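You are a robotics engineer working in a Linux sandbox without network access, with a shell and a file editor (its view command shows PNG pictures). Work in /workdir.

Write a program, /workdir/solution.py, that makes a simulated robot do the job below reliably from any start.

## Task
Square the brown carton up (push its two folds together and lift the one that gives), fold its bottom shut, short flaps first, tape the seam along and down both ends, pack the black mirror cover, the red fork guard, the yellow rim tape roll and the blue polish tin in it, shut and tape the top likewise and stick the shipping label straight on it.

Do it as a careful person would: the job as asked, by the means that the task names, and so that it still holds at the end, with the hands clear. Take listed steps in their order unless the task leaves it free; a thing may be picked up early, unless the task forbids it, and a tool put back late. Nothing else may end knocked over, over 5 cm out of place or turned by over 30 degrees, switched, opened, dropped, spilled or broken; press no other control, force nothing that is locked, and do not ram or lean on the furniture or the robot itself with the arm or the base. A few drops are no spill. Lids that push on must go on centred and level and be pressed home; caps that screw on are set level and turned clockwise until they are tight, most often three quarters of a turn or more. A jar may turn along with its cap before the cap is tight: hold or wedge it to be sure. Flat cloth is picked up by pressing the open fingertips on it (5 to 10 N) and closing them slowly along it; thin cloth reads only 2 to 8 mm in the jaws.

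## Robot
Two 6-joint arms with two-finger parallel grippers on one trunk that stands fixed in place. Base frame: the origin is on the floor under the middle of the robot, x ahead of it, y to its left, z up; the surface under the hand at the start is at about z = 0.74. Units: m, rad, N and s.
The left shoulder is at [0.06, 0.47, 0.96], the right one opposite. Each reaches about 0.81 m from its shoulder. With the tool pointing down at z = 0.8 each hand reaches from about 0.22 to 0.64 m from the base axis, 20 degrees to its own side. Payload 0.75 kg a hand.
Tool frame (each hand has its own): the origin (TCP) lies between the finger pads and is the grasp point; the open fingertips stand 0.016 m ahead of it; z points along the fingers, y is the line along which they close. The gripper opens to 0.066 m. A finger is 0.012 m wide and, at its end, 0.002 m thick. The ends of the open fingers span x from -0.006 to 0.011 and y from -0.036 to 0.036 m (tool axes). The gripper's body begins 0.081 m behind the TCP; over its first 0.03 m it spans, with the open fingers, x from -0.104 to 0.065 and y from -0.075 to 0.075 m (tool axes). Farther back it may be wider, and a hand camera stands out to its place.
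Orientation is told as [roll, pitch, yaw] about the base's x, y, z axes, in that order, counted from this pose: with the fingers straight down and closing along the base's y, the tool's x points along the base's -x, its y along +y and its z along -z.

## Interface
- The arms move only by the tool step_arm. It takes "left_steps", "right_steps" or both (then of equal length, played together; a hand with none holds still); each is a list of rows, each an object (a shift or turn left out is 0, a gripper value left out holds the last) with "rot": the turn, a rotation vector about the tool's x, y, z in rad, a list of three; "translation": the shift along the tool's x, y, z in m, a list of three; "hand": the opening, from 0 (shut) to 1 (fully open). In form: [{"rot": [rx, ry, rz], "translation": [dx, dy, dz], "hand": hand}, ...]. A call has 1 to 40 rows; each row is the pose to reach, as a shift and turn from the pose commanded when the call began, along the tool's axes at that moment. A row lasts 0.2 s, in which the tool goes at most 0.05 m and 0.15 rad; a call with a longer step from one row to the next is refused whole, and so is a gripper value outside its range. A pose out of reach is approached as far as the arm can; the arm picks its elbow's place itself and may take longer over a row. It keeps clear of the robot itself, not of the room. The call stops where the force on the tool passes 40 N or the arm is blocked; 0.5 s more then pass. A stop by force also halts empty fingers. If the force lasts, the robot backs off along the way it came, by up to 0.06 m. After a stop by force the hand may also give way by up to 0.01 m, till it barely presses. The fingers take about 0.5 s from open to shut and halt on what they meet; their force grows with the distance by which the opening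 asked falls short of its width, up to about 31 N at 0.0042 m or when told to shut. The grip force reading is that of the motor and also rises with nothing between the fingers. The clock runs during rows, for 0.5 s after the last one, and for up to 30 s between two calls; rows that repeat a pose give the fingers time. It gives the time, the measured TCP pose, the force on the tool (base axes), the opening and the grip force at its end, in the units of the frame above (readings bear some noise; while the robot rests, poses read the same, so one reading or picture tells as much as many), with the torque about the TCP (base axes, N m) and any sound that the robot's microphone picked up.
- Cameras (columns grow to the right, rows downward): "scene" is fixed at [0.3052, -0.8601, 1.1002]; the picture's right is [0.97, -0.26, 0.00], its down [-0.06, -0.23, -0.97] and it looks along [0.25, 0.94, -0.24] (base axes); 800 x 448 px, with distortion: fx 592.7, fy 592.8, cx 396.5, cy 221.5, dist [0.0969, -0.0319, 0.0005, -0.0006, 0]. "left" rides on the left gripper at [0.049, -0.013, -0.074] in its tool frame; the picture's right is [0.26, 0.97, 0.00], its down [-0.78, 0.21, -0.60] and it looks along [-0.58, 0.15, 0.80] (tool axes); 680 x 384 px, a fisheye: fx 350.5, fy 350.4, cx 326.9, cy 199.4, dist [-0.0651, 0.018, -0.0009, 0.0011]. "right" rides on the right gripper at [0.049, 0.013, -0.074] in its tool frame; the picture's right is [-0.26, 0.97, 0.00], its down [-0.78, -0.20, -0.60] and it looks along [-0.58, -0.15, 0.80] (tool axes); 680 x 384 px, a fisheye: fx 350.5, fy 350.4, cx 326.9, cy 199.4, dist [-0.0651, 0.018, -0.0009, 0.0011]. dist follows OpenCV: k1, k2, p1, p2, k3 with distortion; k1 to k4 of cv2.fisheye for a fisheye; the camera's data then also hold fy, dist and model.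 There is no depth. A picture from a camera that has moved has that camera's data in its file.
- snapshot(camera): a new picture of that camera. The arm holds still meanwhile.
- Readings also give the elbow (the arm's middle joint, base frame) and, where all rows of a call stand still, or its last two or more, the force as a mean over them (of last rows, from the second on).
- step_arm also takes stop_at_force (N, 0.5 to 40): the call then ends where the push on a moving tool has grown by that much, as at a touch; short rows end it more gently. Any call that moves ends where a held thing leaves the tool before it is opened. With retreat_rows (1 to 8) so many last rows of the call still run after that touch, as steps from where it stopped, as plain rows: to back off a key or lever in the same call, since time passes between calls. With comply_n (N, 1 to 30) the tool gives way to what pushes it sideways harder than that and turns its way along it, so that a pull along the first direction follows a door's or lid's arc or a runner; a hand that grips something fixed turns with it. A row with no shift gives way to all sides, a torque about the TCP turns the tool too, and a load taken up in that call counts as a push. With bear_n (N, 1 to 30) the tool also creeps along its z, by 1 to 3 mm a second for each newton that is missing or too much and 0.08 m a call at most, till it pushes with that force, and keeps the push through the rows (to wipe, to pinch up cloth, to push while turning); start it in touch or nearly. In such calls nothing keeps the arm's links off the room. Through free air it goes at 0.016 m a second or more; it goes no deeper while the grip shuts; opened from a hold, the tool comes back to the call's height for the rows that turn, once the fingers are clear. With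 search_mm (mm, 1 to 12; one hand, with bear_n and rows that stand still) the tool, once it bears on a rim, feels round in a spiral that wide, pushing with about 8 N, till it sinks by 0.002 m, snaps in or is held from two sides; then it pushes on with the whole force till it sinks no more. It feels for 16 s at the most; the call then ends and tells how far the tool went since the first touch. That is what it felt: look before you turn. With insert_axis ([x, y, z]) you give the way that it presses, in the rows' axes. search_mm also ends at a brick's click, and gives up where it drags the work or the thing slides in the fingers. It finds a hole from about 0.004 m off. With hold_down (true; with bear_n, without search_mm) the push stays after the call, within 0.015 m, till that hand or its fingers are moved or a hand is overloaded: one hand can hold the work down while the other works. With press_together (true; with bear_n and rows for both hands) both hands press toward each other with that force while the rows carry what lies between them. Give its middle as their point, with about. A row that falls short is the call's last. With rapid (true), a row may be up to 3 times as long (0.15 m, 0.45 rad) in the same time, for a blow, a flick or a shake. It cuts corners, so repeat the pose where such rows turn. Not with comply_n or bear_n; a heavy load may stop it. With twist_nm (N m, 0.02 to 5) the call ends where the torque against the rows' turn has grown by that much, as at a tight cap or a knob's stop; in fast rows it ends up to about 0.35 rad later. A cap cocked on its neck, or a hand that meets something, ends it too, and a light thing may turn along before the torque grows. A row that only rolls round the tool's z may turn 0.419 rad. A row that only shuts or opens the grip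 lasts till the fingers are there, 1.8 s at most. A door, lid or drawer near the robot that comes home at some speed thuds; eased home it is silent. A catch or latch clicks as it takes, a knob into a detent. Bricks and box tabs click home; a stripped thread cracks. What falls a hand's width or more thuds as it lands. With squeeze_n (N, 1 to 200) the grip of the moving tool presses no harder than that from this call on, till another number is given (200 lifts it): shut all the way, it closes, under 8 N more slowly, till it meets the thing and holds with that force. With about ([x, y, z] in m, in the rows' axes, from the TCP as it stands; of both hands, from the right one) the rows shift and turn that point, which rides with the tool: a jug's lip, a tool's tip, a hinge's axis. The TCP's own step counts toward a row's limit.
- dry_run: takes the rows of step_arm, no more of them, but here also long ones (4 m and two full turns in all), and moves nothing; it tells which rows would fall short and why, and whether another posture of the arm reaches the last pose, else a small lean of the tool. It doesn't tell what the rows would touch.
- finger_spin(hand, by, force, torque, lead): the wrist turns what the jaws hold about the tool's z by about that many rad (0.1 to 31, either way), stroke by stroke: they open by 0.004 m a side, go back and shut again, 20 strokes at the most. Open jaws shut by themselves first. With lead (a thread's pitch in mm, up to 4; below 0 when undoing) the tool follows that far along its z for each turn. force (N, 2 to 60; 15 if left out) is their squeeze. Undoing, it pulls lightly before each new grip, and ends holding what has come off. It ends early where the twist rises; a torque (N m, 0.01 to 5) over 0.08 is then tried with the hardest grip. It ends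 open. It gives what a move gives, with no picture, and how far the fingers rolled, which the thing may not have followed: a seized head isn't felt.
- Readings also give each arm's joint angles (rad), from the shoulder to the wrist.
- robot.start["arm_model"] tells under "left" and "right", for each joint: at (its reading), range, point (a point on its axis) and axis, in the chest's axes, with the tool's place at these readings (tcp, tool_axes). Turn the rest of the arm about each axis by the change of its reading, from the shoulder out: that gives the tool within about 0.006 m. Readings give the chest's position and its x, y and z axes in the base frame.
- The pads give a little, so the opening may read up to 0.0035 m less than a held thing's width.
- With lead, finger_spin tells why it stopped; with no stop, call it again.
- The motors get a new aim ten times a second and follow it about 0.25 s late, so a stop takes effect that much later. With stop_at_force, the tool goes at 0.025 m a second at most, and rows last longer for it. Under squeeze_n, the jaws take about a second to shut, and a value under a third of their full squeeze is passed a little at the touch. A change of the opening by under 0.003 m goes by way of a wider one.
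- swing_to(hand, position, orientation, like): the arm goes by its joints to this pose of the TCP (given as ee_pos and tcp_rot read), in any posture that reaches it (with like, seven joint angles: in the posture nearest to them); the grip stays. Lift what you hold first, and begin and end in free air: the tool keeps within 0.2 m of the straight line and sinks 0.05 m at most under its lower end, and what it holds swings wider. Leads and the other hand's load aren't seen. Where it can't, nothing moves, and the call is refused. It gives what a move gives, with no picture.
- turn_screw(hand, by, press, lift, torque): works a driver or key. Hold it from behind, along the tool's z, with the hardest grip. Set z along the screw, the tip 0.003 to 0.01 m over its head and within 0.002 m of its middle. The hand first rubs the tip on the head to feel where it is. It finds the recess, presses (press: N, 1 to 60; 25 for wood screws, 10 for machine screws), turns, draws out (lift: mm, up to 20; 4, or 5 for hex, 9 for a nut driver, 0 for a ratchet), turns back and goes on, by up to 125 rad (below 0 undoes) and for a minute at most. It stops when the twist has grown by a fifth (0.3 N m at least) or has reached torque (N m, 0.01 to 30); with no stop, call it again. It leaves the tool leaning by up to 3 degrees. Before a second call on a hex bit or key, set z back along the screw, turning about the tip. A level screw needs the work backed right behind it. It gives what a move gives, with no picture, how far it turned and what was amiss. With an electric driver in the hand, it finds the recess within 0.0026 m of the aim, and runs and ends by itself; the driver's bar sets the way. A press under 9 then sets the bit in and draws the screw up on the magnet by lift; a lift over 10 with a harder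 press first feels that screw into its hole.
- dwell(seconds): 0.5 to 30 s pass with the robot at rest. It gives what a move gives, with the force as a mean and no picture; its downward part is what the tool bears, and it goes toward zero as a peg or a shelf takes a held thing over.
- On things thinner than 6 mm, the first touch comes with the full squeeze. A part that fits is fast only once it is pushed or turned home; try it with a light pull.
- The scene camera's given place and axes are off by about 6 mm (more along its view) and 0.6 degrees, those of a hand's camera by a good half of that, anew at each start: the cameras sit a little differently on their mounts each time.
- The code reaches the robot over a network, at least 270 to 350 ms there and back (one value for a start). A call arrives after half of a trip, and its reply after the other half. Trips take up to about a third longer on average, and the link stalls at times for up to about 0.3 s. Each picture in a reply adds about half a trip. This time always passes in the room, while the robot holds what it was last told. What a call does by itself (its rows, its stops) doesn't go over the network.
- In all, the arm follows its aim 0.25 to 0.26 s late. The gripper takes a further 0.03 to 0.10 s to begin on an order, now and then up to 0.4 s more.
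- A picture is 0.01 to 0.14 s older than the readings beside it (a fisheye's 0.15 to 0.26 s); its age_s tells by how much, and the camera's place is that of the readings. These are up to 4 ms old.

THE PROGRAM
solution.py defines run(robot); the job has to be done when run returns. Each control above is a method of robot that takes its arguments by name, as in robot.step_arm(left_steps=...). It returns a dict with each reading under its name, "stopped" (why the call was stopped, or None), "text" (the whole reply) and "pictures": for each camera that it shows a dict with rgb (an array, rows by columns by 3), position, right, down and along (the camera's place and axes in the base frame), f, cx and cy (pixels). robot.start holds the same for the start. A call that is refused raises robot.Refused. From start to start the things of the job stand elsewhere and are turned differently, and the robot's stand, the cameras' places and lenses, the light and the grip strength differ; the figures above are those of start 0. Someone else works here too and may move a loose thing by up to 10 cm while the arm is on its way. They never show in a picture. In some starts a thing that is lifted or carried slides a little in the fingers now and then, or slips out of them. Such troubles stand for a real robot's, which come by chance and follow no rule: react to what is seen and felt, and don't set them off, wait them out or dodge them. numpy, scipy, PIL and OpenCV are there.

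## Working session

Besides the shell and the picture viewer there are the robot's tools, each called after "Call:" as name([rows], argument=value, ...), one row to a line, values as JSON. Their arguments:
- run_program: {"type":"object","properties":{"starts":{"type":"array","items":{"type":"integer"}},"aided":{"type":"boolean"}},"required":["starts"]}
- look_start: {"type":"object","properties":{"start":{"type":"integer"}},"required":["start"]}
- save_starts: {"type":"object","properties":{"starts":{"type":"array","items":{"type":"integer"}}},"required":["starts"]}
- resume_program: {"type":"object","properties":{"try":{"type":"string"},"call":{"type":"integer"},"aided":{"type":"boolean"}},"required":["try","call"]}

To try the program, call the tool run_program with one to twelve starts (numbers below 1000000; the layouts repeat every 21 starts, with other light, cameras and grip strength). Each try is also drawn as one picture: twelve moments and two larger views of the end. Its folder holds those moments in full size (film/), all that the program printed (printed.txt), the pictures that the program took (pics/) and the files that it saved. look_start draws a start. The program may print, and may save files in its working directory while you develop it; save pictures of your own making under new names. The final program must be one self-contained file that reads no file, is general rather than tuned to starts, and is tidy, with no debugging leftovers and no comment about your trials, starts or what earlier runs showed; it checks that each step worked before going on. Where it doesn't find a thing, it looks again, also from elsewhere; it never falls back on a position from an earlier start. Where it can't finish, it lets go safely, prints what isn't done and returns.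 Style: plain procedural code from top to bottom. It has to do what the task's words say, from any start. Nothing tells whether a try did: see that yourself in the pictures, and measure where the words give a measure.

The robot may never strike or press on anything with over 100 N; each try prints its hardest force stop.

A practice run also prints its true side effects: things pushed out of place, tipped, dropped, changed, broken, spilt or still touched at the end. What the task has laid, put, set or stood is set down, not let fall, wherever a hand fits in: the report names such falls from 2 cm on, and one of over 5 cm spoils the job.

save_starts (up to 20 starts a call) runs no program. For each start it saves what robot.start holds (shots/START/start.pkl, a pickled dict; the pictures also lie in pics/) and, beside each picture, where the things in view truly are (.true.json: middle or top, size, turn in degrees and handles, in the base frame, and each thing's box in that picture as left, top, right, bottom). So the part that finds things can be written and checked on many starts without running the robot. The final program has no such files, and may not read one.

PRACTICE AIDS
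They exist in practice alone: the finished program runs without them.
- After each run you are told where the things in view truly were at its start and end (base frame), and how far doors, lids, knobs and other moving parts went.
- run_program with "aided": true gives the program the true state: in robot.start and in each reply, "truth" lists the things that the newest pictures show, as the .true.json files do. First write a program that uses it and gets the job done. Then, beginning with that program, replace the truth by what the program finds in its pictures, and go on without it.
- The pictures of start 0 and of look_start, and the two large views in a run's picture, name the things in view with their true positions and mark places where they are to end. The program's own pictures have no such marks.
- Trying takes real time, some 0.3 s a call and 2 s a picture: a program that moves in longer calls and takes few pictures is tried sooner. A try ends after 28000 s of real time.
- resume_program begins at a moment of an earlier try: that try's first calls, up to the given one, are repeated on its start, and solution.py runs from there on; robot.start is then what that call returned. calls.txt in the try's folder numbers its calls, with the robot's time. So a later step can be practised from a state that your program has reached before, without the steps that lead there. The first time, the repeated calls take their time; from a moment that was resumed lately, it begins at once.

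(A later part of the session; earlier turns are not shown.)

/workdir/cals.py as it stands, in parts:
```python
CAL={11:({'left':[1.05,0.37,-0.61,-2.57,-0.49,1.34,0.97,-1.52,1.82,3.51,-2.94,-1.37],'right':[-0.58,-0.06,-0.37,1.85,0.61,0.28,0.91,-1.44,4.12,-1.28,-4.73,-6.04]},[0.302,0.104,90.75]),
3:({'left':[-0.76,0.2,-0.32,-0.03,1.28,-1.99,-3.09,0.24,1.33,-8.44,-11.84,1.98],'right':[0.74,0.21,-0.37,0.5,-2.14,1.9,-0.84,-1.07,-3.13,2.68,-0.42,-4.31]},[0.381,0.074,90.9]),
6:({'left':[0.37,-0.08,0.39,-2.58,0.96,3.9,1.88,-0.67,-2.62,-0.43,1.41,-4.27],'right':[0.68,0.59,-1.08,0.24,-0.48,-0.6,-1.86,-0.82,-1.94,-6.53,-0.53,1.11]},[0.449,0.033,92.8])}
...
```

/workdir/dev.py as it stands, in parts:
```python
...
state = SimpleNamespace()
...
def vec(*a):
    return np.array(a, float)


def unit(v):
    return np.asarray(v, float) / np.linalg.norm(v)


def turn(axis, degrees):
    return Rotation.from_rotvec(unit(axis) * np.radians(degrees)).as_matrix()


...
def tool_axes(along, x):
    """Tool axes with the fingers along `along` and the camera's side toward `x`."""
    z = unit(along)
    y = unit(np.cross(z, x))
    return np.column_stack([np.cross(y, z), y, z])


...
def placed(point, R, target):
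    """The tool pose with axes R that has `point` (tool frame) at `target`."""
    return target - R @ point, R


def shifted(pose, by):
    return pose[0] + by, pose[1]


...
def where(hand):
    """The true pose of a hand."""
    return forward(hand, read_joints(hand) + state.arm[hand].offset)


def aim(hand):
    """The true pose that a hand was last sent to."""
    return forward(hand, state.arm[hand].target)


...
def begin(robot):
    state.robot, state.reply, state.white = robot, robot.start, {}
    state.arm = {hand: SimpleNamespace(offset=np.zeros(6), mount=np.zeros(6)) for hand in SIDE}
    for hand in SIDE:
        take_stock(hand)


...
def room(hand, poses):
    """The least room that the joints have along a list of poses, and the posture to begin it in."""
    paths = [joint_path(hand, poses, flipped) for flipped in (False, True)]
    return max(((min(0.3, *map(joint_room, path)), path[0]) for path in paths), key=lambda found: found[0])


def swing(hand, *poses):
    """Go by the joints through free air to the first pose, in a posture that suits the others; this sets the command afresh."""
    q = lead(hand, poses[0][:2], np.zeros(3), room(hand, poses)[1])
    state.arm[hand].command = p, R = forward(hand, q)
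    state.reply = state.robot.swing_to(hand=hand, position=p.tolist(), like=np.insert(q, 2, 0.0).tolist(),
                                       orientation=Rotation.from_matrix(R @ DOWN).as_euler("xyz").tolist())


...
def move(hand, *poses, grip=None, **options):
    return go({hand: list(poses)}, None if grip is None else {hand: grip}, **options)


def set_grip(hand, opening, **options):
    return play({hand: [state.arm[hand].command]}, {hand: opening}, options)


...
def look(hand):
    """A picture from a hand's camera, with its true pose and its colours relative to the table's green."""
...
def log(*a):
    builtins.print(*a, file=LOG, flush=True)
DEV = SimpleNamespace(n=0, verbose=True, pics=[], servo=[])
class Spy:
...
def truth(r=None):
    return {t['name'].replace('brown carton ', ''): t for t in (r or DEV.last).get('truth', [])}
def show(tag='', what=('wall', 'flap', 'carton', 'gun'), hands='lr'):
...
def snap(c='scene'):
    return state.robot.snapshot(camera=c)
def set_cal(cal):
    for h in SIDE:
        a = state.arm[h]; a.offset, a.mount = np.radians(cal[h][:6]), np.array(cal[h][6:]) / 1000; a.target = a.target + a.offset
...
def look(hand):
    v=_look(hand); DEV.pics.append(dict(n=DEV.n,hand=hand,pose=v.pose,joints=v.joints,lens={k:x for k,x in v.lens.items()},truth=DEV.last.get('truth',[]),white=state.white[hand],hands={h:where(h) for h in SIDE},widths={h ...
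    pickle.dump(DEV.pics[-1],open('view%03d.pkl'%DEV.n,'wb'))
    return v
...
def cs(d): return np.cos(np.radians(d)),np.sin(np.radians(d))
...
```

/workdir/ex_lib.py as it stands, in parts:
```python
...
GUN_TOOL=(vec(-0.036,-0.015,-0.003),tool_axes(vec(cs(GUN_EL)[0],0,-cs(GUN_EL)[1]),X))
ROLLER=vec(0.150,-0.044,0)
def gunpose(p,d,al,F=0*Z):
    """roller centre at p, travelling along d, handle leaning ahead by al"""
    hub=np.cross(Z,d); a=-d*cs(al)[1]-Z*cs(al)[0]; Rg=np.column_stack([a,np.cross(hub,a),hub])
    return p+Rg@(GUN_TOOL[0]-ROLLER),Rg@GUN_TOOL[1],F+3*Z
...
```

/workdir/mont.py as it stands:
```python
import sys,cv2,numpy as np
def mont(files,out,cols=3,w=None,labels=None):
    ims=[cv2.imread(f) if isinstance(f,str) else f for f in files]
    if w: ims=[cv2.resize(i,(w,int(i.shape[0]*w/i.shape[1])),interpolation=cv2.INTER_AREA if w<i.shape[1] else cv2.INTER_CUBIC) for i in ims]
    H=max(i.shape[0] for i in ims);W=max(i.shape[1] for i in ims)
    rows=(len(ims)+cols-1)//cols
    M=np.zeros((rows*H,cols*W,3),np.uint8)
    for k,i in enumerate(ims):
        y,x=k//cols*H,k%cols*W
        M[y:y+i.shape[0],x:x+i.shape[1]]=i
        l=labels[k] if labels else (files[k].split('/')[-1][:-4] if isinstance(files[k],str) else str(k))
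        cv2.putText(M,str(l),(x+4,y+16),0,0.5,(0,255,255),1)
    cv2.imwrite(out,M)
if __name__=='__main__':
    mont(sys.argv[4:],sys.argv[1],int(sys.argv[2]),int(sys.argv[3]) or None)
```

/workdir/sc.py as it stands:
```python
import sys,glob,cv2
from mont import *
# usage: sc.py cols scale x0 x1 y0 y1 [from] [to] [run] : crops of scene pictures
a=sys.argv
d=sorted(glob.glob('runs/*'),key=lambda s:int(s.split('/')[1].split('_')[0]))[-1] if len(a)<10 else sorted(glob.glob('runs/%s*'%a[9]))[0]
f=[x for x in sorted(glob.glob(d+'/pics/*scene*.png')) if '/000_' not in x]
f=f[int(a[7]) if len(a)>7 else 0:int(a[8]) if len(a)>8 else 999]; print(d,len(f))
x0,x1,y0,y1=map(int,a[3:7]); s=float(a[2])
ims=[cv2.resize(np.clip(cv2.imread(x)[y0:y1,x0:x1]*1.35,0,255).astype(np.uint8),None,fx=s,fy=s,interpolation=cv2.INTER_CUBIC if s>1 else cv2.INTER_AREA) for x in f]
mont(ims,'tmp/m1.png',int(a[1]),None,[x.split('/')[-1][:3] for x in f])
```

```bash
cd /workdir
cat > exp.py <<'EOF'
def run(robot):
    begin(Spy(robot)); DEV.last=robot.start; set_cal(CAL[3][0])
    W=('bottom flap','carton','gun','tape')
    c=vec(0.357,-0.034,0.9205); d=turn(Z,160)@X; n=np.cross(d,Z)
    g=vec(0.364,-0.271,0.769); a=turn(Z,10)@X; Rg=np.column_stack([a,np.cross(Z,a),Z])
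    P=g+Rg@GUN_TOOL[0],Rg@GUN_TOOL[1]
    move('left',shifted(aim('left'),0.1*Y+0.03*Z))
    path=[gunpose(c-d*0.16-0.03*Z,d,0),gunpose(c+0.012*Z,d,20),gunpose(c+d*0.12-0.06*Z,d,60)]
    log(room('right',[shifted(P,0.12*Z),P,shifted(P,0.2*Z)]+path))
    move('right',shifted(aim('right'),-0.12*Y))
    swing('right',shifted(P,0.12*Z),P,shifted(P,0.2*Z),*path)
    move('right',shifted(P,0.04*Z),grip=1); move('right',P,pace=0.012); snap(); show('down',('gun',),'r')
    set_grip('right',0); snap(); show('grip',('gun',),'r')
    move('right',(*shifted(P,0.2*Z),3*Z),pace=0.015,rest=3); look('right'); snap(); show('lift',('gun',),'r'); log(truth().get('red tape gun'))
    def L(h,F=0,at=0.06): return (*placed(vec(-0.001,0,0.016),tool_axes(-d*cs(60)[0]-Z*cs(60)[1],-d),c+at*d+h*Z),-F*Z)
    log(room('left',[L(0.1),L(0)]))
    swing('left',L(0.1),L(0))
    move('left',L(0.04),grip=1); move('left',L(0.02,2),L(0,7),L(0,12),pace=0.008); snap(); show('hold',W)
    def step(tag,*P,pace=0.01):
        move('right',*P,pace=pace,rest=2); look('left'); snap(); show(tag,W); log('    ',truth().get('red tape gun',{}).get('handles'),state.reply['right_moment'],list(truth()))
    e=c-d*0.1085
    step('over',gunpose(e-d*0.06-0.08*Y+0.03*Z,d,0),gunpose(e-d*0.05-0.04*Z,d,0),pace=0.02)
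    step('near',gunpose(e-d*0.02-0.06*Z,d,0))
    step('press',gunpose(e-d*0.012-0.06*Z,d,0,4*d))
    step('up',gunpose(e-d*0.012-0.03*Z,d,0,4*d))
    step('up',gunpose(e-d*0.012-0.0*Z,d,0,4*d))
    step('corner',gunpose(e-d*0.0085+0.0085*Z,d,0,3*d-3*Z),gunpose(e+0.012*Z,d,0,-5*Z))
    step('top',gunpose(e+0.04*d+0.012*Z,d,5,-5*Z))
    step('top',gunpose(e+0.08*d+0.012*Z,d,10,-5*Z))
EOF
./mk
```

```text
(no output)
```

Call:
resume_program(try="027_start3", call=122, aided=true)

```text
start 3: the program ran to its end; ended at 368 s after 39 calls; force stops 1, the hardest at 52 N; side effects: carton back bottom is still touched; carton front bottom is still touched; picture: runs/028_start3/film.png
truly, at the start (base frame, m): brown carton middle [0.38, 0.145, 0.742], turned -90.0 degrees; black mirror cover middle [0.309, 0.455, 0.755], turned -99.0 degrees; brown carton inside top [0.335, 0.145, 0.818], turned -90.0 degrees; red fork guard middle [0.476, 0.427, 0.753], turned 81.0 degrees; yellow rim tape roll middle [0.571, 0.298, 0.75], turned 113.0 degrees; blue polish tin middle [0.444, 0.308, 0.754], turned 96.0 degrees; shipping label middle [0.535, -0.185, 0.815], turned -90.0 degrees; brown carton back bottom flap middle [0.291, -0.005, 0.751], turned to 0.0 degrees (shut 90.0, open 0.0); brown carton right bottom flap middle [0.295, -0.035, 0.744], turned to -0.0 degrees (shut 90.0, open 0.0); brown carton back wall middle [0.38, -0.005, 0.751], turned to 178.0 degrees (shut 90.0, open 0.0); brown carton right wall middle [0.38, -0.035, 0.744], turned to 2.0 degrees (shut 90.0, open 0.0); brown carton front bottom flap middle [0.291, 0.145, 0.742], turned to 0.0 degrees (shut 90.0, open 0.0); brown carton left bottom flap middle [0.295, 0.175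, 0.748], turned to 0.0 degrees (shut 90.0, open 0.0); brown carton back top flap middle [0.469, -0.005, 0.751], turned to 0.0 degrees (shut 90.0, open 0.0); brown carton right top flap middle [0.465, -0.035, 0.744], turned to -0.0 degrees (shut 90.0, open 0.0); brown carton left wall middle [0.38, 0.175, 0.748], turned to 2.0 degrees (shut 90.0, open 0.0)
truly, at the end (base frame, m): brown carton middle [0.385, 0.038, 0.866], turned 160.0 degrees; black mirror cover middle [0.309, 0.455, 0.755], turned -99.0 degrees; brown carton inside top [0.359, -0.034, 0.911], turned 160.0 degrees; red fork guard middle [0.476, 0.427, 0.753], turned 81.0 degrees; yellow rim tape roll middle [0.571, 0.298, 0.75], turned 113.0 degrees; blue polish tin middle [0.444, 0.308, 0.754], turned 96.0 degrees; shipping label middle [0.535, -0.185, 0.815], turned -90.0 degrees; brown carton right bottom flap middle [0.293, -0.01, 0.913], turned to 90.0 degrees (shut 90.0, open 0.0); brown carton right wall middle [0.257, 0.003, 0.866], turned to 89.0 degrees (shut 90.0, open 0.0); brown carton back bottom flap middle [0.343, -0.069, 0.917], turned to 90.3 degrees (shut 90.0, open 0.0); brown carton front bottom flap middle [0.372, 0.002, 0.917], turned to 90.3 degrees (shut 90.0, open 0.0); brown carton back wall middle [0.33, -0.105, 0.866], turned to 91.0 degrees (shut 90.0, open 0.0); brown carton left bottom flap middle [0.422, -0.057, 0.913], turned to 90.0 degrees (shut 90.0, open 0.0); brown carton right top flap middle [0.257, 0.003, 0.781], turned to 0.0 degrees (shut 90.0, open 0.0); brown carton back top flap middle [0.33, -0.105, 0.778], turned to -0.1 degrees (shut 90.0, open 0.0); brown carton left wall middle [0.458, -0.07, 0.866], turned to 89.0 degrees (shut 90.0, open 0.0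)
truly, parts that move: brown carton back bottom flap turns from 90 (shut) to 0 (open) degrees: 0 at the start, -1.5 to 90.3 on the way, 90.3 at the end; brown carton right bottom flap turns from 90 (shut) to 0 (open) degrees: -0 at the start, -0 to 90 on the way, 90 at the end; brown carton back wall turns from 90 (shut) to 0 (open) degrees: 178 at the start, 90.3 to 178 on the way, 91 at the end; brown carton right wall turns from 90 (shut) to 0 (open) degrees: 2 at the start, 2 to 89.7 on the way, 89 at the end; brown carton front bottom flap turns from 90 (shut) to 0 (open) degrees: 0 at the start, -0.6 to 90.3 on the way, 90.3 at the end; brown carton left bottom flap turns from 90 (shut) to 0 (open) degrees: 0 at the start, 0 to 90 on the way, 90 at the end; brown carton back top flap turns from 90 (shut) to 0 (open) degrees: 0 at the start, -0.3 to 1.2 on the way, -0.1 at the end; brown carton right top flap turns from 90 (shut) to 0 (open) degrees: -0 at the start, -0 to -0 on the way, 0 at the end
```

```bash
cd /workdir && ./lg 330; python3 sc.py 4 1 200 680 0 448
```

```text
/workdir/runs/028_start3
(0.3, array([ 0.807, -0.146,  2.55 , -1.152,  0.41 , -1.499]))
   !! #4 ["right hand out of reach, approached as far as the arm can: row 3 (row 3: the arm would meet the robot's body; short by 0.011 m and 0.0 rad)"]
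   !! #5 ["stopped in row 3 (right hand): the force on the tool passed its limit at 52 N (the readings are from after the stop) (hand on the robot's body); the commanded pose is now the measured one"]
#6 down R e[0 0 0] F[ 5 -1  3] w66 | gun [0.364, -0.271, 0.769] y10 t0
#8 grip R e[-1  0  0] F[ 2  2 -1] w0 | gun [0.364, -0.271, 0.769] y10 t0
#11 lift R e[ 2  4 11] F[ 0  0 -4] w0 | gun [0.364, -0.271, 0.769] y10 t0
{'name': 'red tape gun', 'centre': [0.364, -0.271, 0.769], 'size': [0.307, 0.125, 0.058], 'yaw': 10.0, 'tilt': 0, 'foot_top_z': [0.74, 0.798], 'handles': [[0.275, -0.304, 0.769]]}
(0.3, array([ 1.267,  0.387,  1.208, -0.433,  1.24 , -2.145]))
#15 hold L e[-1  0 -1] F[ 1 -5 17] w65 R e[ 3  5 13] F[ 0  0 -2] w0 | BBF 90, carton [0.385, 0.038, 0.866] y160 t90, FBF 90, LBF 90, gun [0.364, -0.271, 0.769] y10 t0, RBF 90
#18 over L e[-1  0 -1] F[ 1 -2 15] w66 R e[ 0  3 18] F[2 1 2] w0 | BBF 90, carton [0.385, 0.038, 0.866] y160 t90, FBF 90, LBF 90, RBF 90, roll [0.571, 0.298, 0.75] y113 t0
     None [-0.03, -0.02, 0.06] ['brown carton', 'inside', 'red fork guard', 'yellow rim tape roll', 'blue polish tin', 'shipping label', 'right bottom flap', 'right wall', 'back bottom flap', 'front bottom flap', 'back wall', 'left bottom flap', 'right top flap', 'back top flap', 'left wall', 'left top flap']
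#21 near L e[-1  0 -1] F[ 1 -2 16] w66 R e[ 2  3 12] F[7 4 1] w0 | BBF 90, carton [0.385, 0.038, 0.866] y160 t90, FBF 90, LBF 90, RBF 90, roll [0.571, 0.298, 0.75] y113 t0
     None [-0.09, 0.07, 0.01] ['brown carton', 'inside', 'red fork guard', 'yellow rim tape roll', 'blue polish tin', 'shipping label', 'right bottom flap', 'right wall', 'back bottom flap', 'front bottom flap', 'back wall', 'left bottom flap', 'right top flap', 'back top flap', 'left wall', 'left top flap']
#24 press L e[-1  0 -1] F[ 0 -2 16] w66 R e[-13  17  12] F[7 4 1] w0 | BBF 90, carton [0.385, 0.038, 0.866] y160 t90, FBF 90, LBF 90, RBF 90, roll [0.571, 0.298, 0.75] y113 t0
     None [-0.04, 0.09, 0.04] ['brown carton', 'inside', 'red fork guard', 'yellow rim tape roll', 'blue polish tin', 'shipping label', 'right bottom flap', 'right wall', 'back bottom flap', 'front bottom flap', 'back wall', 'left bottom flap', 'right top flap', 'back top flap', 'left wall', 'left top flap']
#27 up L e[-1  0 -1] F[ 0 -2 15] w66 R e[-14  17  12] F[-1  0 -2] w0 | BBF 90, carton [0.385, 0.038, 0.866] y160 t90, FBF 90, LBF 90, RBF 90, roll [0.571, 0.298, 0.75] y113 t0
     None [0.05, -0.07, 0.0] ['brown carton', 'inside', 'red fork guard', 'yellow rim tape roll', 'blue polish tin', 'shipping label', 'right bottom flap', 'right wall', 'back bottom flap', 'front bottom flap', 'back wall', 'left bottom flap', 'right top flap', 'back top flap', 'left wall', 'left top flap']
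#30 up L e[-1  0 -1] F[ 2 -1 16] w66 R e[-15  17  12] F[ 0  0 -3] w0 | BBF 90, carton [0.385, 0.038, 0.866] y160 t90, FBF 90, LBF 90, RBF 90, roll [0.571, 0.298, 0.75] y113 t0
     None [0.06, -0.01, 0.0] ['brown carton', 'inside', 'red fork guard', 'yellow rim tape roll', 'blue polish tin', 'shipping label', 'right bottom flap', 'right wall', 'back bottom flap', 'front bottom flap', 'back wall', 'left bottom flap', 'right top flap', 'back top flap', 'left wall', 'left top flap']
#33 corner L e[-1  0 -1] F[ 1 -1 16] w66 R e[ 0  3 -2] F[7 5 2] w0 | BBF 90, carton [0.385, 0.038, 0.866] y160 t90, FBF 90, LBF 90, RBF 90, roll [0.571, 0.298, 0.75] y113 t0
     None [-0.04, 0.05, 0.12] ['brown carton', 'inside', 'red fork guard', 'yellow rim tape roll', 'blue polish tin', 'shipping label', 'right bottom flap', 'right wall', 'back bottom flap', 'front bottom flap', 'back wall', 'left bottom flap', 'right top flap', 'back top flap', 'left wall', 'left top flap']
#36 top L e[-1  0 -1] F[ 1  0 16] w66 R e[1 2 0] F[7 4 3] w0 | BBF 90, carton [0.385, 0.038, 0.866] y160 t90, FBF 90, LBF 90, RBF 90, roll [0.571, 0.298, 0.75] y113 t0
     None [-0.03, 0.06, 0.11] ['brown carton', 'inside', 'red fork guard', 'yellow rim tape roll', 'blue polish tin', 'shipping label', 'right bottom flap', 'right wall', 'back bottom flap', 'front bottom flap', 'back wall', 'left bottom flap', 'right top flap', 'back top flap', 'left wall', 'left top flap']
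#39 top L e[-1  0 -1] F[ 2 -1 16] w66 R e[0 2 1] F[5 4 2] w0 | BBF 90, carton [0.385, 0.038, 0.866] y160 t90, FBF 90, LBF 90, RBF 90, roll [0.571, 0.298, 0.75] y113 t0
     None [-0.04, 0.09, 0.07] ['brown carton', 'inside', 'red fork guard', 'yellow rim tape roll', 'blue polish tin', 'shipping label', 'right bottom flap', 'right wall', 'back bottom flap', 'front bottom flap', 'back wall', 'left bottom flap', 'right top flap', 'back top flap', 'left wall', 'left top flap']
runs/028_start3 12
```

View /workdir/tmp/m1.png

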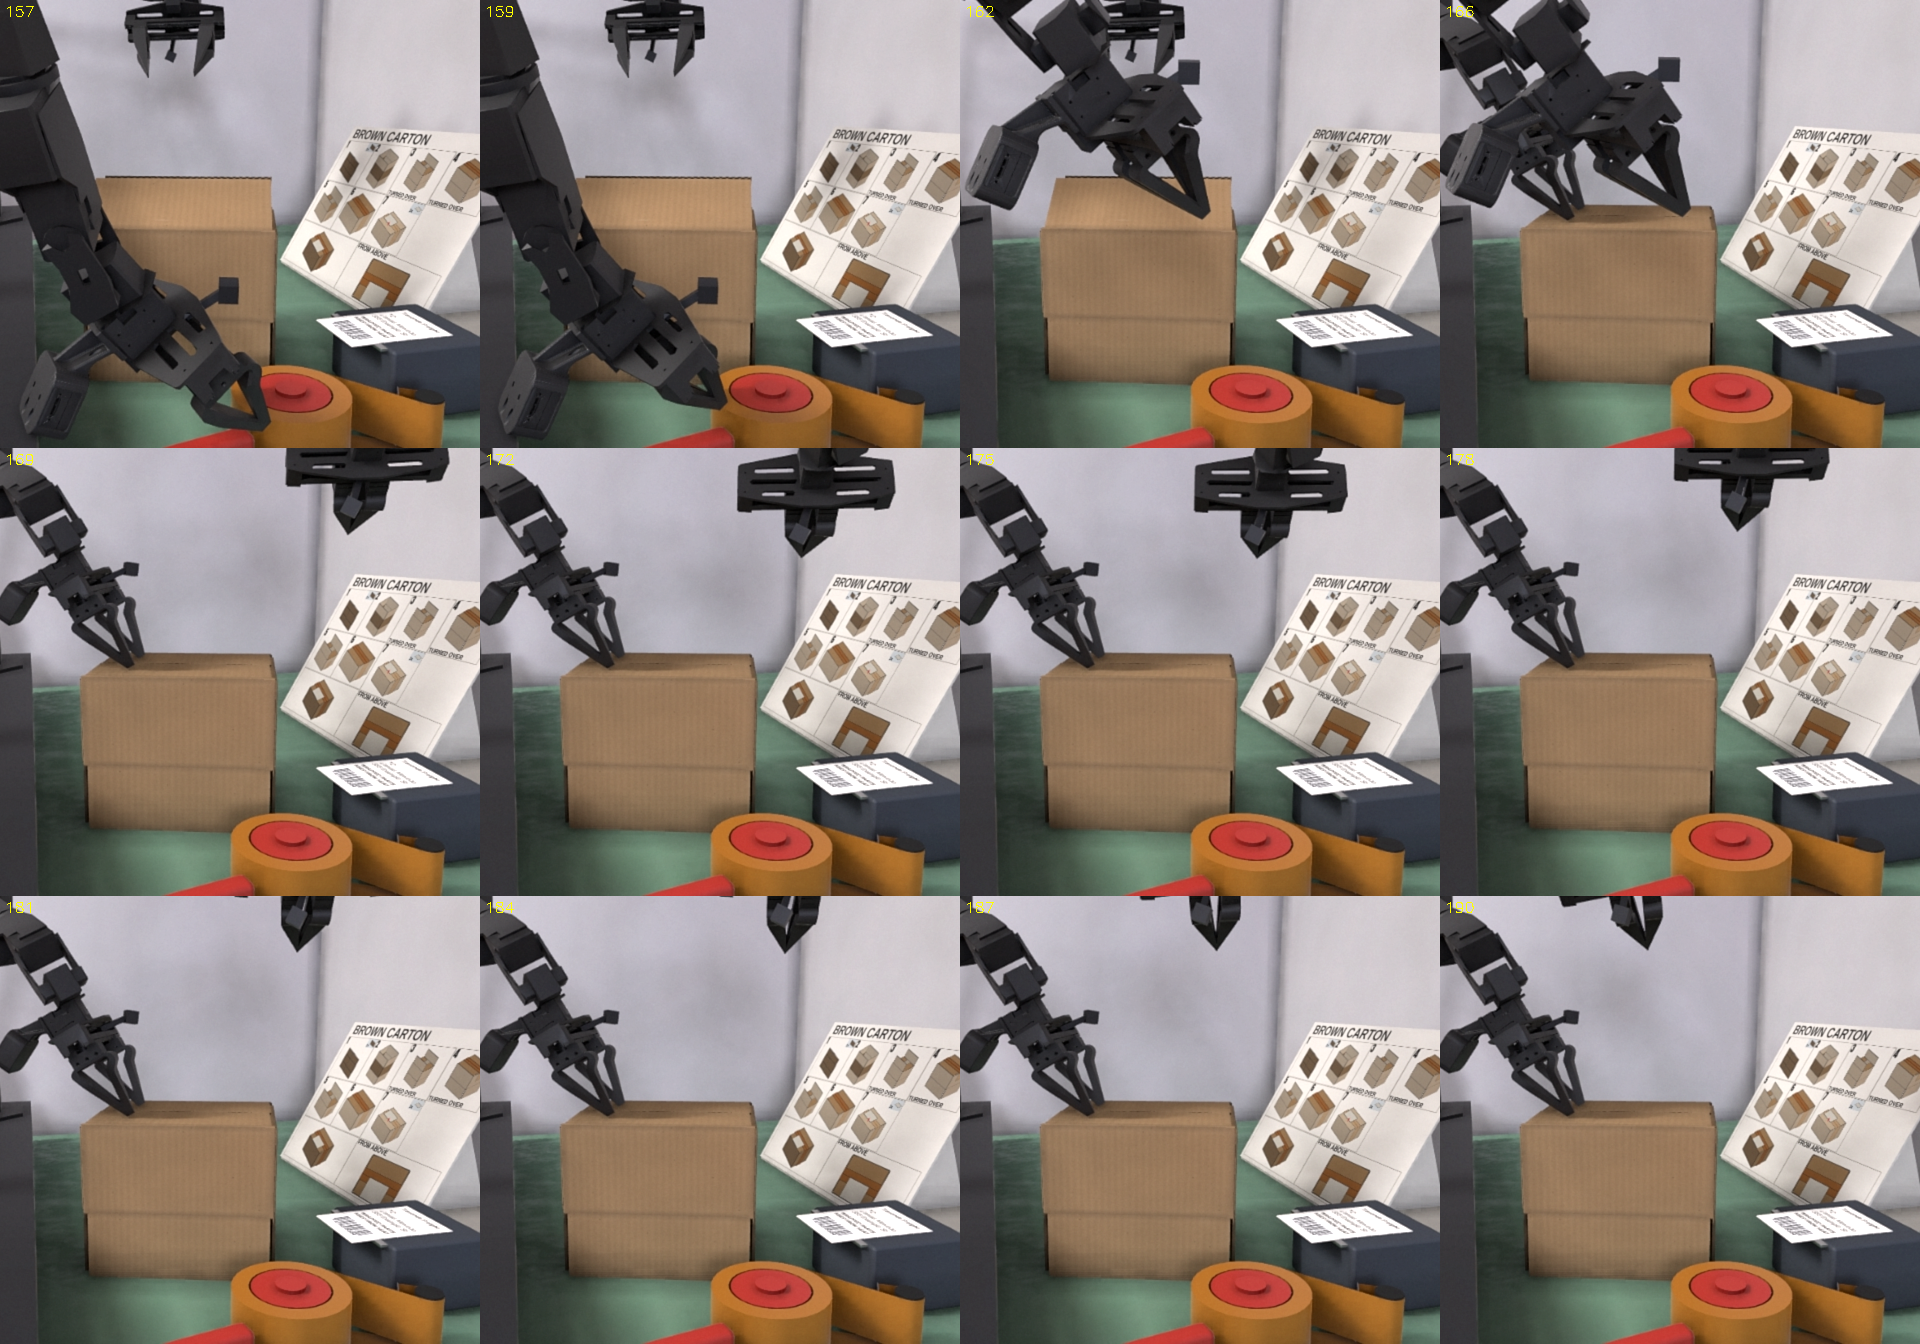

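```bash
cd /workdir
cat > exp.py <<'EOF'
def run(robot):
    begin(Spy(robot)); DEV.last=robot.start; set_cal(CAL[3][0])
    move('left',shifted(aim('left'),0.05*Y+0.03*Z))
    move('right',shifted(aim('right'),-0.12*Y))
    g=vec(0.364,-0.271,0.769); a=turn(Z,10)@X; Rg=np.column_stack([a,np.cross(Z,a),Z])
    def grip(el,at,z): return g+Rg@vec(at,-0.0145,z),Rg@tool_axes(vec(cs(el)[0],0,-cs(el)[1]),X)
    def sh(tag): look('left'); snap(); show(tag,('gun',),'r'); log('    ',truth().get('red tape gun',{}).get('handles'),state.reply['right_moment'])
    c=vec(0.357,-0.034,0.9205); d=turn(Z,160)@X
    path=[gunpose(c-d*0.16-0.03*Z,d,0),gunpose(c+0.012*Z,d,20),gunpose(c+d*0.12-0.06*Z,d,60)]
    P=grip(85,-0.03,-0.008)
    log(room('right',[shifted(P,0.12*Z),P,shifted(P,0.2*Z)]+path))
    swing('right',shifted(P,0.12*Z),P,shifted(P,0.2*Z),*path)
    move('right',shifted(P,0.05*Z),grip=1); look('right'); move('right',P,pace=0.012); sh('down')
    set_grip('right',0); look('right'); sh('grip')
    for h in (0.02,0.04,0.07,0.1,0.15,0.2):
        move('right',(*shifted(P,h*Z),3*Z),pace=0.012,rest=2); sh('lift')
    look('right')
EOF
./mk
```

```text
(no output)
```

Call:
resume_program(try="027_start3", call=122, aided=true)

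```text
start 3: the program ran to its end; ended at 346 s after 31 calls; force stops 0; side effects: ct gun is still touched; picture: runs/029_start3/film.png
truly, at the start (base frame, m): brown carton middle [0.38, 0.145, 0.742], turned -90.0 degrees; black mirror cover middle [0.309, 0.455, 0.755], turned -99.0 degrees; brown carton inside top [0.335, 0.145, 0.818], turned -90.0 degrees; red fork guard middle [0.476, 0.427, 0.753], turned 81.0 degrees; yellow rim tape roll middle [0.571, 0.298, 0.75], turned 113.0 degrees; blue polish tin middle [0.444, 0.308, 0.754], turned 96.0 degrees; shipping label middle [0.535, -0.185, 0.815], turned -90.0 degrees; brown carton back bottom flap middle [0.291, -0.005, 0.751], turned to 0.0 degrees (shut 90.0, open 0.0); brown carton right bottom flap middle [0.295, -0.035, 0.744], turned to -0.0 degrees (shut 90.0, open 0.0); brown carton back wall middle [0.38, -0.005, 0.751], turned to 178.0 degrees (shut 90.0, open 0.0); brown carton right wall middle [0.38, -0.035, 0.744], turned to 2.0 degrees (shut 90.0, open 0.0); brown carton front bottom flap middle [0.291, 0.145, 0.742], turned to 0.0 degrees (shut 90.0, open 0.0); brown carton left bottom flap middle [0.295, 0.175, 0.748], turned to 0.0 degrees (shut 90.0, open 0.0); brown carton back top flap middle [0.469, -0.005, 0.751], turned to 0.0 degrees (shut 90.0, open 0.0); brown carton right top flap middle [0.465, -0.035, 0.744], turned to -0.0 degrees (shut 90.0, open 0.0); brown carton left wall middle [0.38, 0.175, 0.748], turned to 2.0 degrees (shut 90.0, open 0.0)
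truly, at the end (base frame, m): brown carton middle [0.385, 0.038, 0.866], turned 160.0 degrees; brown carton inside top [0.359, -0.034, 0.911], turned 160.0 degrees; shipping label middle [0.535, -0.185, 0.815], turned -90.0 degrees; red tape gun middle [0.371, -0.27, 0.955], turned 9.0 degrees; brown carton front bottom flap middle [0.374, 0.009, 0.94], turned to 52.9 degrees (shut 90.0, open 0.0); brown carton back wall middle [0.33, -0.106, 0.866], turned to 91.0 degrees (shut 90.0, open 0.0); brown carton back bottom flap middle [0.34, -0.078, 0.941], turned to 51.6 degrees (shut 90.0, open 0.0); brown carton right bottom flap middle [0.293, -0.011, 0.915], turned to 87.8 degrees (shut 90.0, open 0.0); brown carton left bottom flap middle [0.422, -0.057, 0.915], turned to 87.9 degrees (shut 90.0, open 0.0); brown carton back top flap middle [0.33, -0.106, 0.778], turned to 0.2 degrees (shut 90.0, open 0.0); brown carton left wall middle [0.458, -0.071, 0.866], turned to 89.0 degrees (shut 90.0, open 0.0); brown carton right wall middle [0.257, 0.003, 0.866], turned to 89.0 degrees (shut 90.0, open 0.0); brown carton left top flap middle [0.458, -0.071, 0.782], turned to 0.0 degrees (shut 90.0, open 0.0); label feeder middle [0.561, -0.185, 0.777], turned -90.0 degrees; brown carton front top flap middle [0.385, 0.037, 0.778], turned to 0.4 degrees (shut 90.0, open 0.0); brown carton right top flap middle [0.257, 0.003, 0.782], turned to 0.0 degrees (shut 90.0, open 0.0)
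truly, parts that move: brown carton back bottom flap turns from 90 (shut) to 0 (open) degrees: 0 at the start, 0 to 51.6 on the way, 51.6 at the end; brown carton right bottom flap turns from 90 (shut) to 0 (open) degrees: -0 at the start, -0 to 87.8 on the way, 87.8 at the end; brown carton back wall turns from 90 (shut) to 0 (open) degrees: 178 at the start, 91 to 178 on the way, 91 at the end; brown carton right wall turns from 90 (shut) to 0 (open) degrees: 2 at the start, 2 to 89 on the way, 89 at the end; brown carton front bottom flap turns from 90 (shut) to 0 (open) degrees: 0 at the start, 0 to 52.9 on the way, 52.9 at the end; brown carton left bottom flap turns from 90 (shut) to 0 (open) degrees: 0 at the start, 0 to 87.9 on the way, 87.9 at the end; brown carton back top flap turns from 90 (shut) to 0 (open) degrees: 0 at the start, 0 to 0.2 on the way, 0.2 at the end; brown carton right top flap turns from 90 (shut) to 0 (open) degrees: -0 at the start, -0 to -0 on the way, 0 at the end
```

```bash
cd /workdir && ./lg 330; python3 sc.py 4 1 200 680 0 448; cat mont.py last.py
```

```text
/workdir/runs/029_start3
(np.float64(0.2956618201020631), array([ 0.597,  0.042,  2.161, -0.047,  0.859, -2.69 ]))
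#8 down R e[-2  0 -1] F[0 0 2] w66 | gun [0.364, -0.271, 0.769] y10 t0
     [[0.275, -0.304, 0.769]] [-0.01, 0.08, 0.01]
#12 grip R e[-1  0 -1] F[1 0 4] w22 | gun [0.367, -0.271, 0.769] y11 t0
     [[0.278, -0.305, 0.769]] [0.05, 0.01, 0.11]
#15 lift R e[-2  0 -2] F[ 0  0 -8] w22 | gun [0.369, -0.271, 0.784] y9 t6
     [[0.28, -0.303, 0.794]] [-0.2, 0.29, 0.01]
#18 lift R e[-3 -1 -3] F[ 0  0 -8] w22 | gun [0.369, -0.272, 0.8] y9 t10
     [[0.281, -0.303, 0.817]] [-0.11, 0.21, -0.03]
#21 lift R e[-3  0 -3] F[ 0  0 -8] w22 | gun [0.37, -0.271, 0.827] y9 t14
     [[0.283, -0.303, 0.85]] [-0.1, 0.19, 0.03]
#24 lift R e[-4  0 -3] F[-1  0 -8] w22 | gun [0.37, -0.271, 0.856] y9 t15
     [[0.283, -0.303, 0.881]] [-0.14, 0.21, 0.01]
#27 lift R e[-3  0 -3] F[ 0  0 -8] w22 | gun [0.37, -0.271, 0.906] y9 t16
     [[0.284, -0.303, 0.932]] [-0.1, 0.2, -0.04]
#30 lift R e[-2  0 -3] F[ 0 -1 -7] w22 | gun [0.371, -0.27, 0.955] y9 t17
     [[0.285, -0.302, 0.982]] [-0.14, 0.22, -0.04]
runs/029_start3 8
import sys,cv2,numpy as np
def mont(files,out,cols=3,w=None,labels=None):
    ims=[cv2.imread(f) if isinstance(f,str) else f for f in files]
    if w: ims=[cv2.resize(i,(w,int(i.shape[0]*w/i.shape[1])),interpolation=cv2.INTER_AREA if w<i.shape[1] else cv2.INTER_CUBIC) for i in ims]
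    H=max(i.shape[0] for i in ims);W=max(i.shape[1] for i in ims)
    rows=(len(ims)+cols-1)//cols
    M=np.zeros((rows*H,cols*W,3),np.uint8)
    for k,i in enumerate(ims):
        y,x=k//cols*H,k%cols*W
        M[y:y+i.shape[0],x:x+i.shape[1]]=i
        l=labels[k] if labels else (files[k].split('/')[-1][:-4] if isinstance(files[k],str) else str(k))
        cv2.putText(M,str(l),(x+4,y+16),0,0.5,(0,255,255),1)
    cv2.imwrite(out,M)
if __name__=='__main__':
    mont(sys.argv[4:],sys.argv[1],int(sys.argv[2]),int(sys.argv[3]) or None)
import sys,glob,cv2
from mont import *
# usage: last.py pattern cols width [from] [to] [run]
d=sorted(glob.glob('runs/*'),key=lambda s:int(s.split('/')[1].split('_')[0]))[-1] if len(sys.argv)<7 else glob.glob('runs/%s*'%sys.argv[6])[0]
f=[x for x in sorted(glob.glob(d+'/pics/*%s*.png'%sys.argv[1].replace('all',''))) if '/000_' not in x]
a=int(sys.argv[4]) if len(sys.argv)>4 else 0
b=int(sys.argv[5]) if len(sys.argv)>5 else 999
f=f[a:b]; print(d,len(f))
mont(f,'tmp/m1.png',int(sys.argv[2]),int(sys.argv[3]))
```

View /workdir/tmp/m1.png

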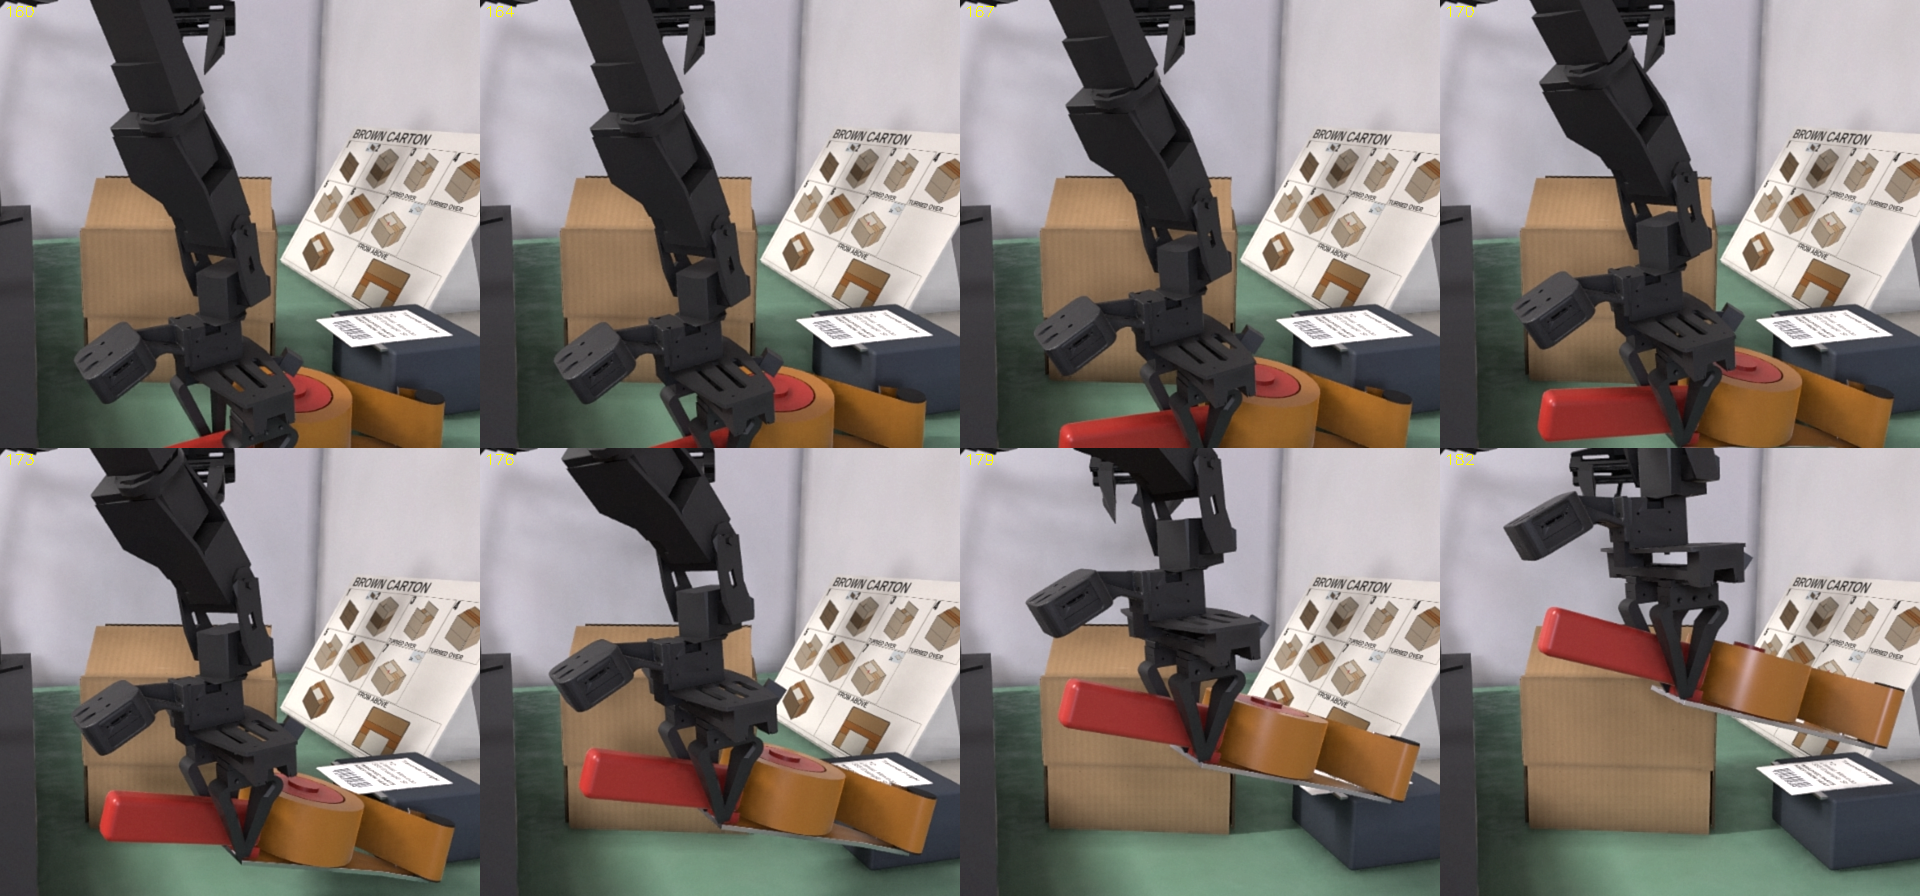

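```bash
cd /workdir && python3 - <<'EOF'
import glob,cv2
from mont import *
d='runs/029_start3/pics/'
r=sorted(glob.glob(d+'*right.png'))[-3:]; s=sorted(glob.glob(d+'*scene.png'))[-1]
im=cv2.imread(s)[100:330,260:680]
mont([cv2.imread(f) for f in r]+[im],'tmp/m1.png',2,900)
EOF
```

```text
(no output)
```

View /workdir/tmp/m1.png

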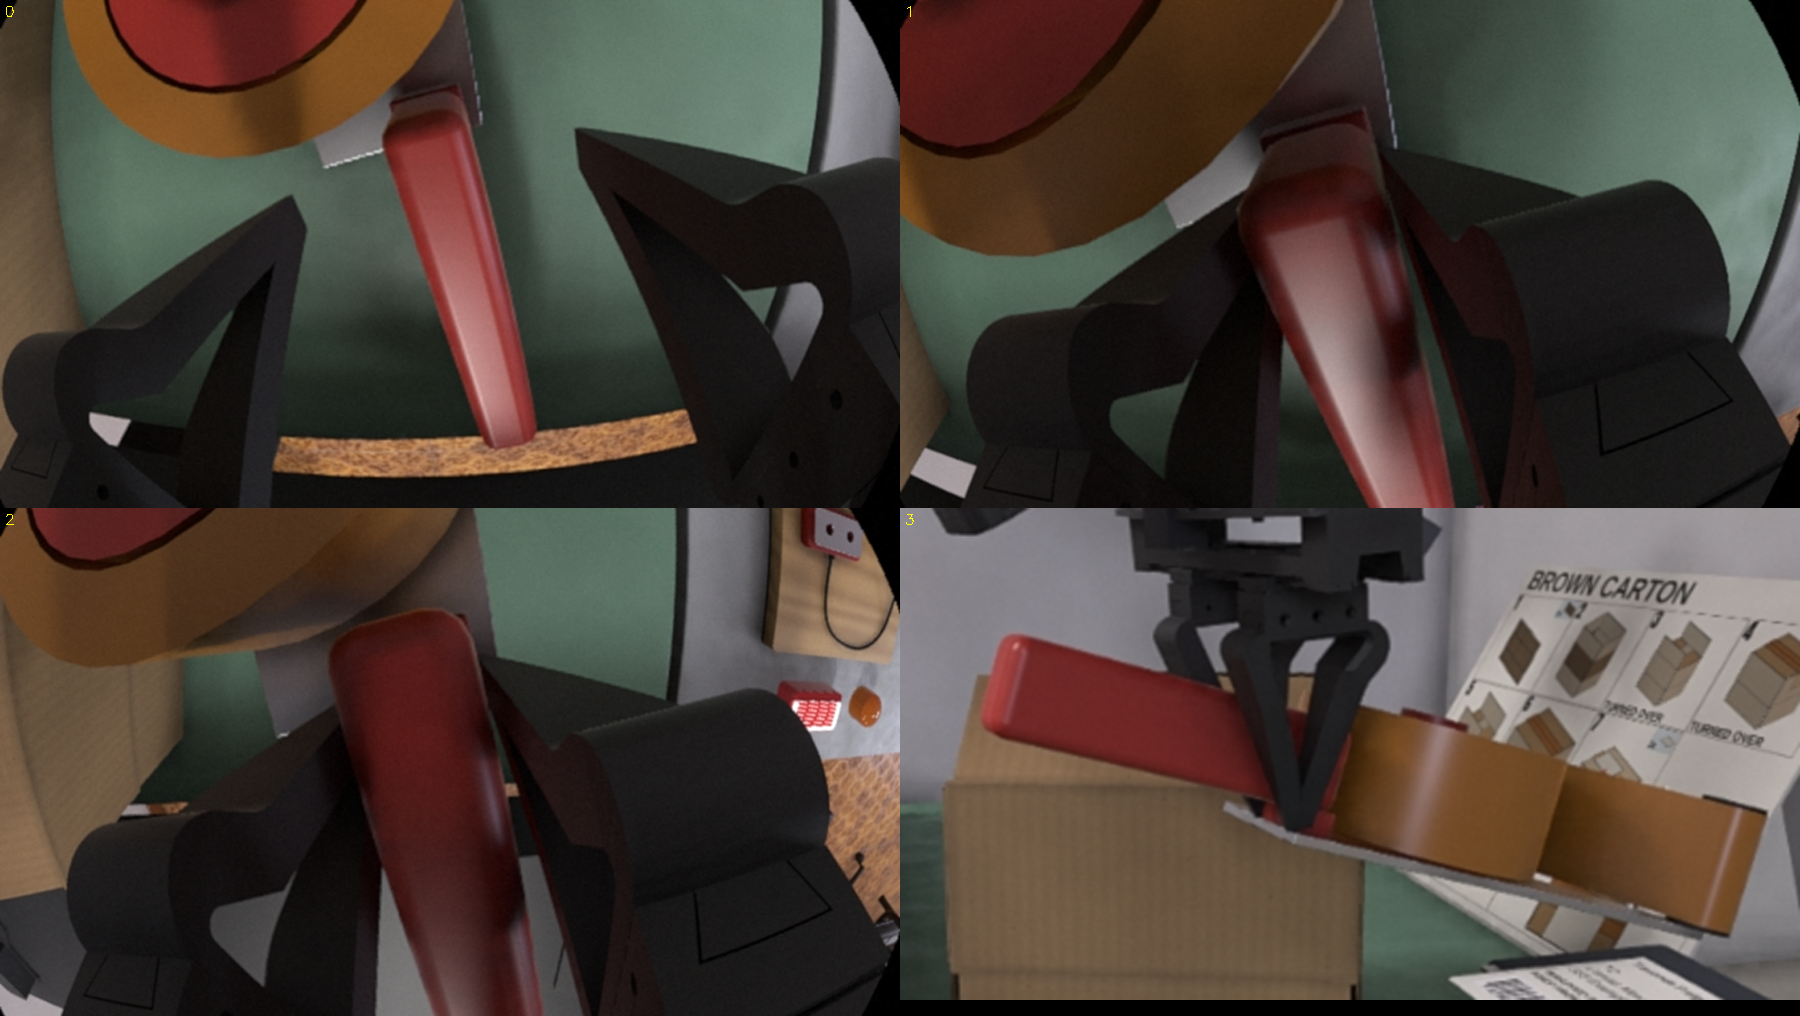

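```bash
cd /workdir && tail -2 runs/029_start3/calls.txt; cat >> ex_lib.py <<'EOF'
def gun_fit():
    """gun frame in tool frame from truth -> sets GUN_TOOL"""
    global GUN_TOOL
    t=truth().get('red tape gun')
    if not t: log('no gun'); return
    p,R=where('right'); c=np.array(t['centre']); v=R.T@(c-np.array(t['handles'][0]))
    b=np.array([0,1.0,0])*np.sign(v[1]); a=unit(v*vec(1,0,1)); Rg=np.column_stack([a,b,np.cross(a,b)])
    GUN_TOOL=(-Rg.T@R.T@(c-p),Rg.T)
    log('   gun el %.1f skew %.1f'%(np.degrees(np.arctan2(a[0],a[2])),np.degrees(np.arcsin(v@b/np.linalg.norm(v)))),(GUN_TOOL[0]*1000).round(1),'roller',p+R@Rg@(ROLLER-GUN_TOOL[0]))
EOF
cat > exp.py <<'EOF'
def run(robot):
    begin(Spy(robot)); DEV.last=robot.start; set_cal(CAL[3][0])
    W=('bottom flap','carton','tape')
    c=vec(0.357,-0.034,0.9205); d=turn(Z,160)@X; n=np.cross(d,Z); e=c-d*0.1085
    look('right'); gun_fit()
    P=where('right')
    move('right',(*shifted(P,0.1*Z),3*Z),gunpose(e-d*0.04-0.12*Y+0.05*Z,d,0),pace=0.02); look('right'); gun_fit()
    def L(h,F=0,at=0.06): return (*placed(vec(-0.001,0,0.016),tool_axes(-d*cs(60)[0]-Z*cs(60)[1],-d),c+at*d+h*Z),-F*Z)
    swing('left',L(0.1),L(0))
    move('left',L(0.04),grip=1); move('left',L(0.02,2),L(0,7),L(0,12),pace=0.008); snap(); show('hold',W)
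    def step(tag,*P,pace=0.01):
        move('right',*P,pace=pace,rest=2); look('left'); snap(); show(tag,W); look('right'); gun_fit()
    step('over',gunpose(e-d*0.05+0.03*Z,d,0),gunpose(e-d*0.05-0.04*Z,d,0),pace=0.02)
    step('near',gunpose(e-d*0.02-0.06*Z,d,0))
    step('press',gunpose(e-d*0.012-0.06*Z,d,0,4*d))
    step('up',gunpose(e-d*0.012-0.03*Z,d,0,4*d))
    step('up',gunpose(e-d*0.012-0.0*Z,d,0,4*d))
    step('corner',gunpose(e-d*0.0085+0.0085*Z,d,0,3*d-3*Z),gunpose(e+0.012*Z,d,0,-5*Z))
    step('top',gunpose(e+0.04*d+0.012*Z,d,5,-5*Z))
    step('top',gunpose(e+0.08*d+0.012*Z,d,10,-5*Z))
EOF
./mk
```

```text
152 345.5 s snapshot
153 346.0 s snapshot
```

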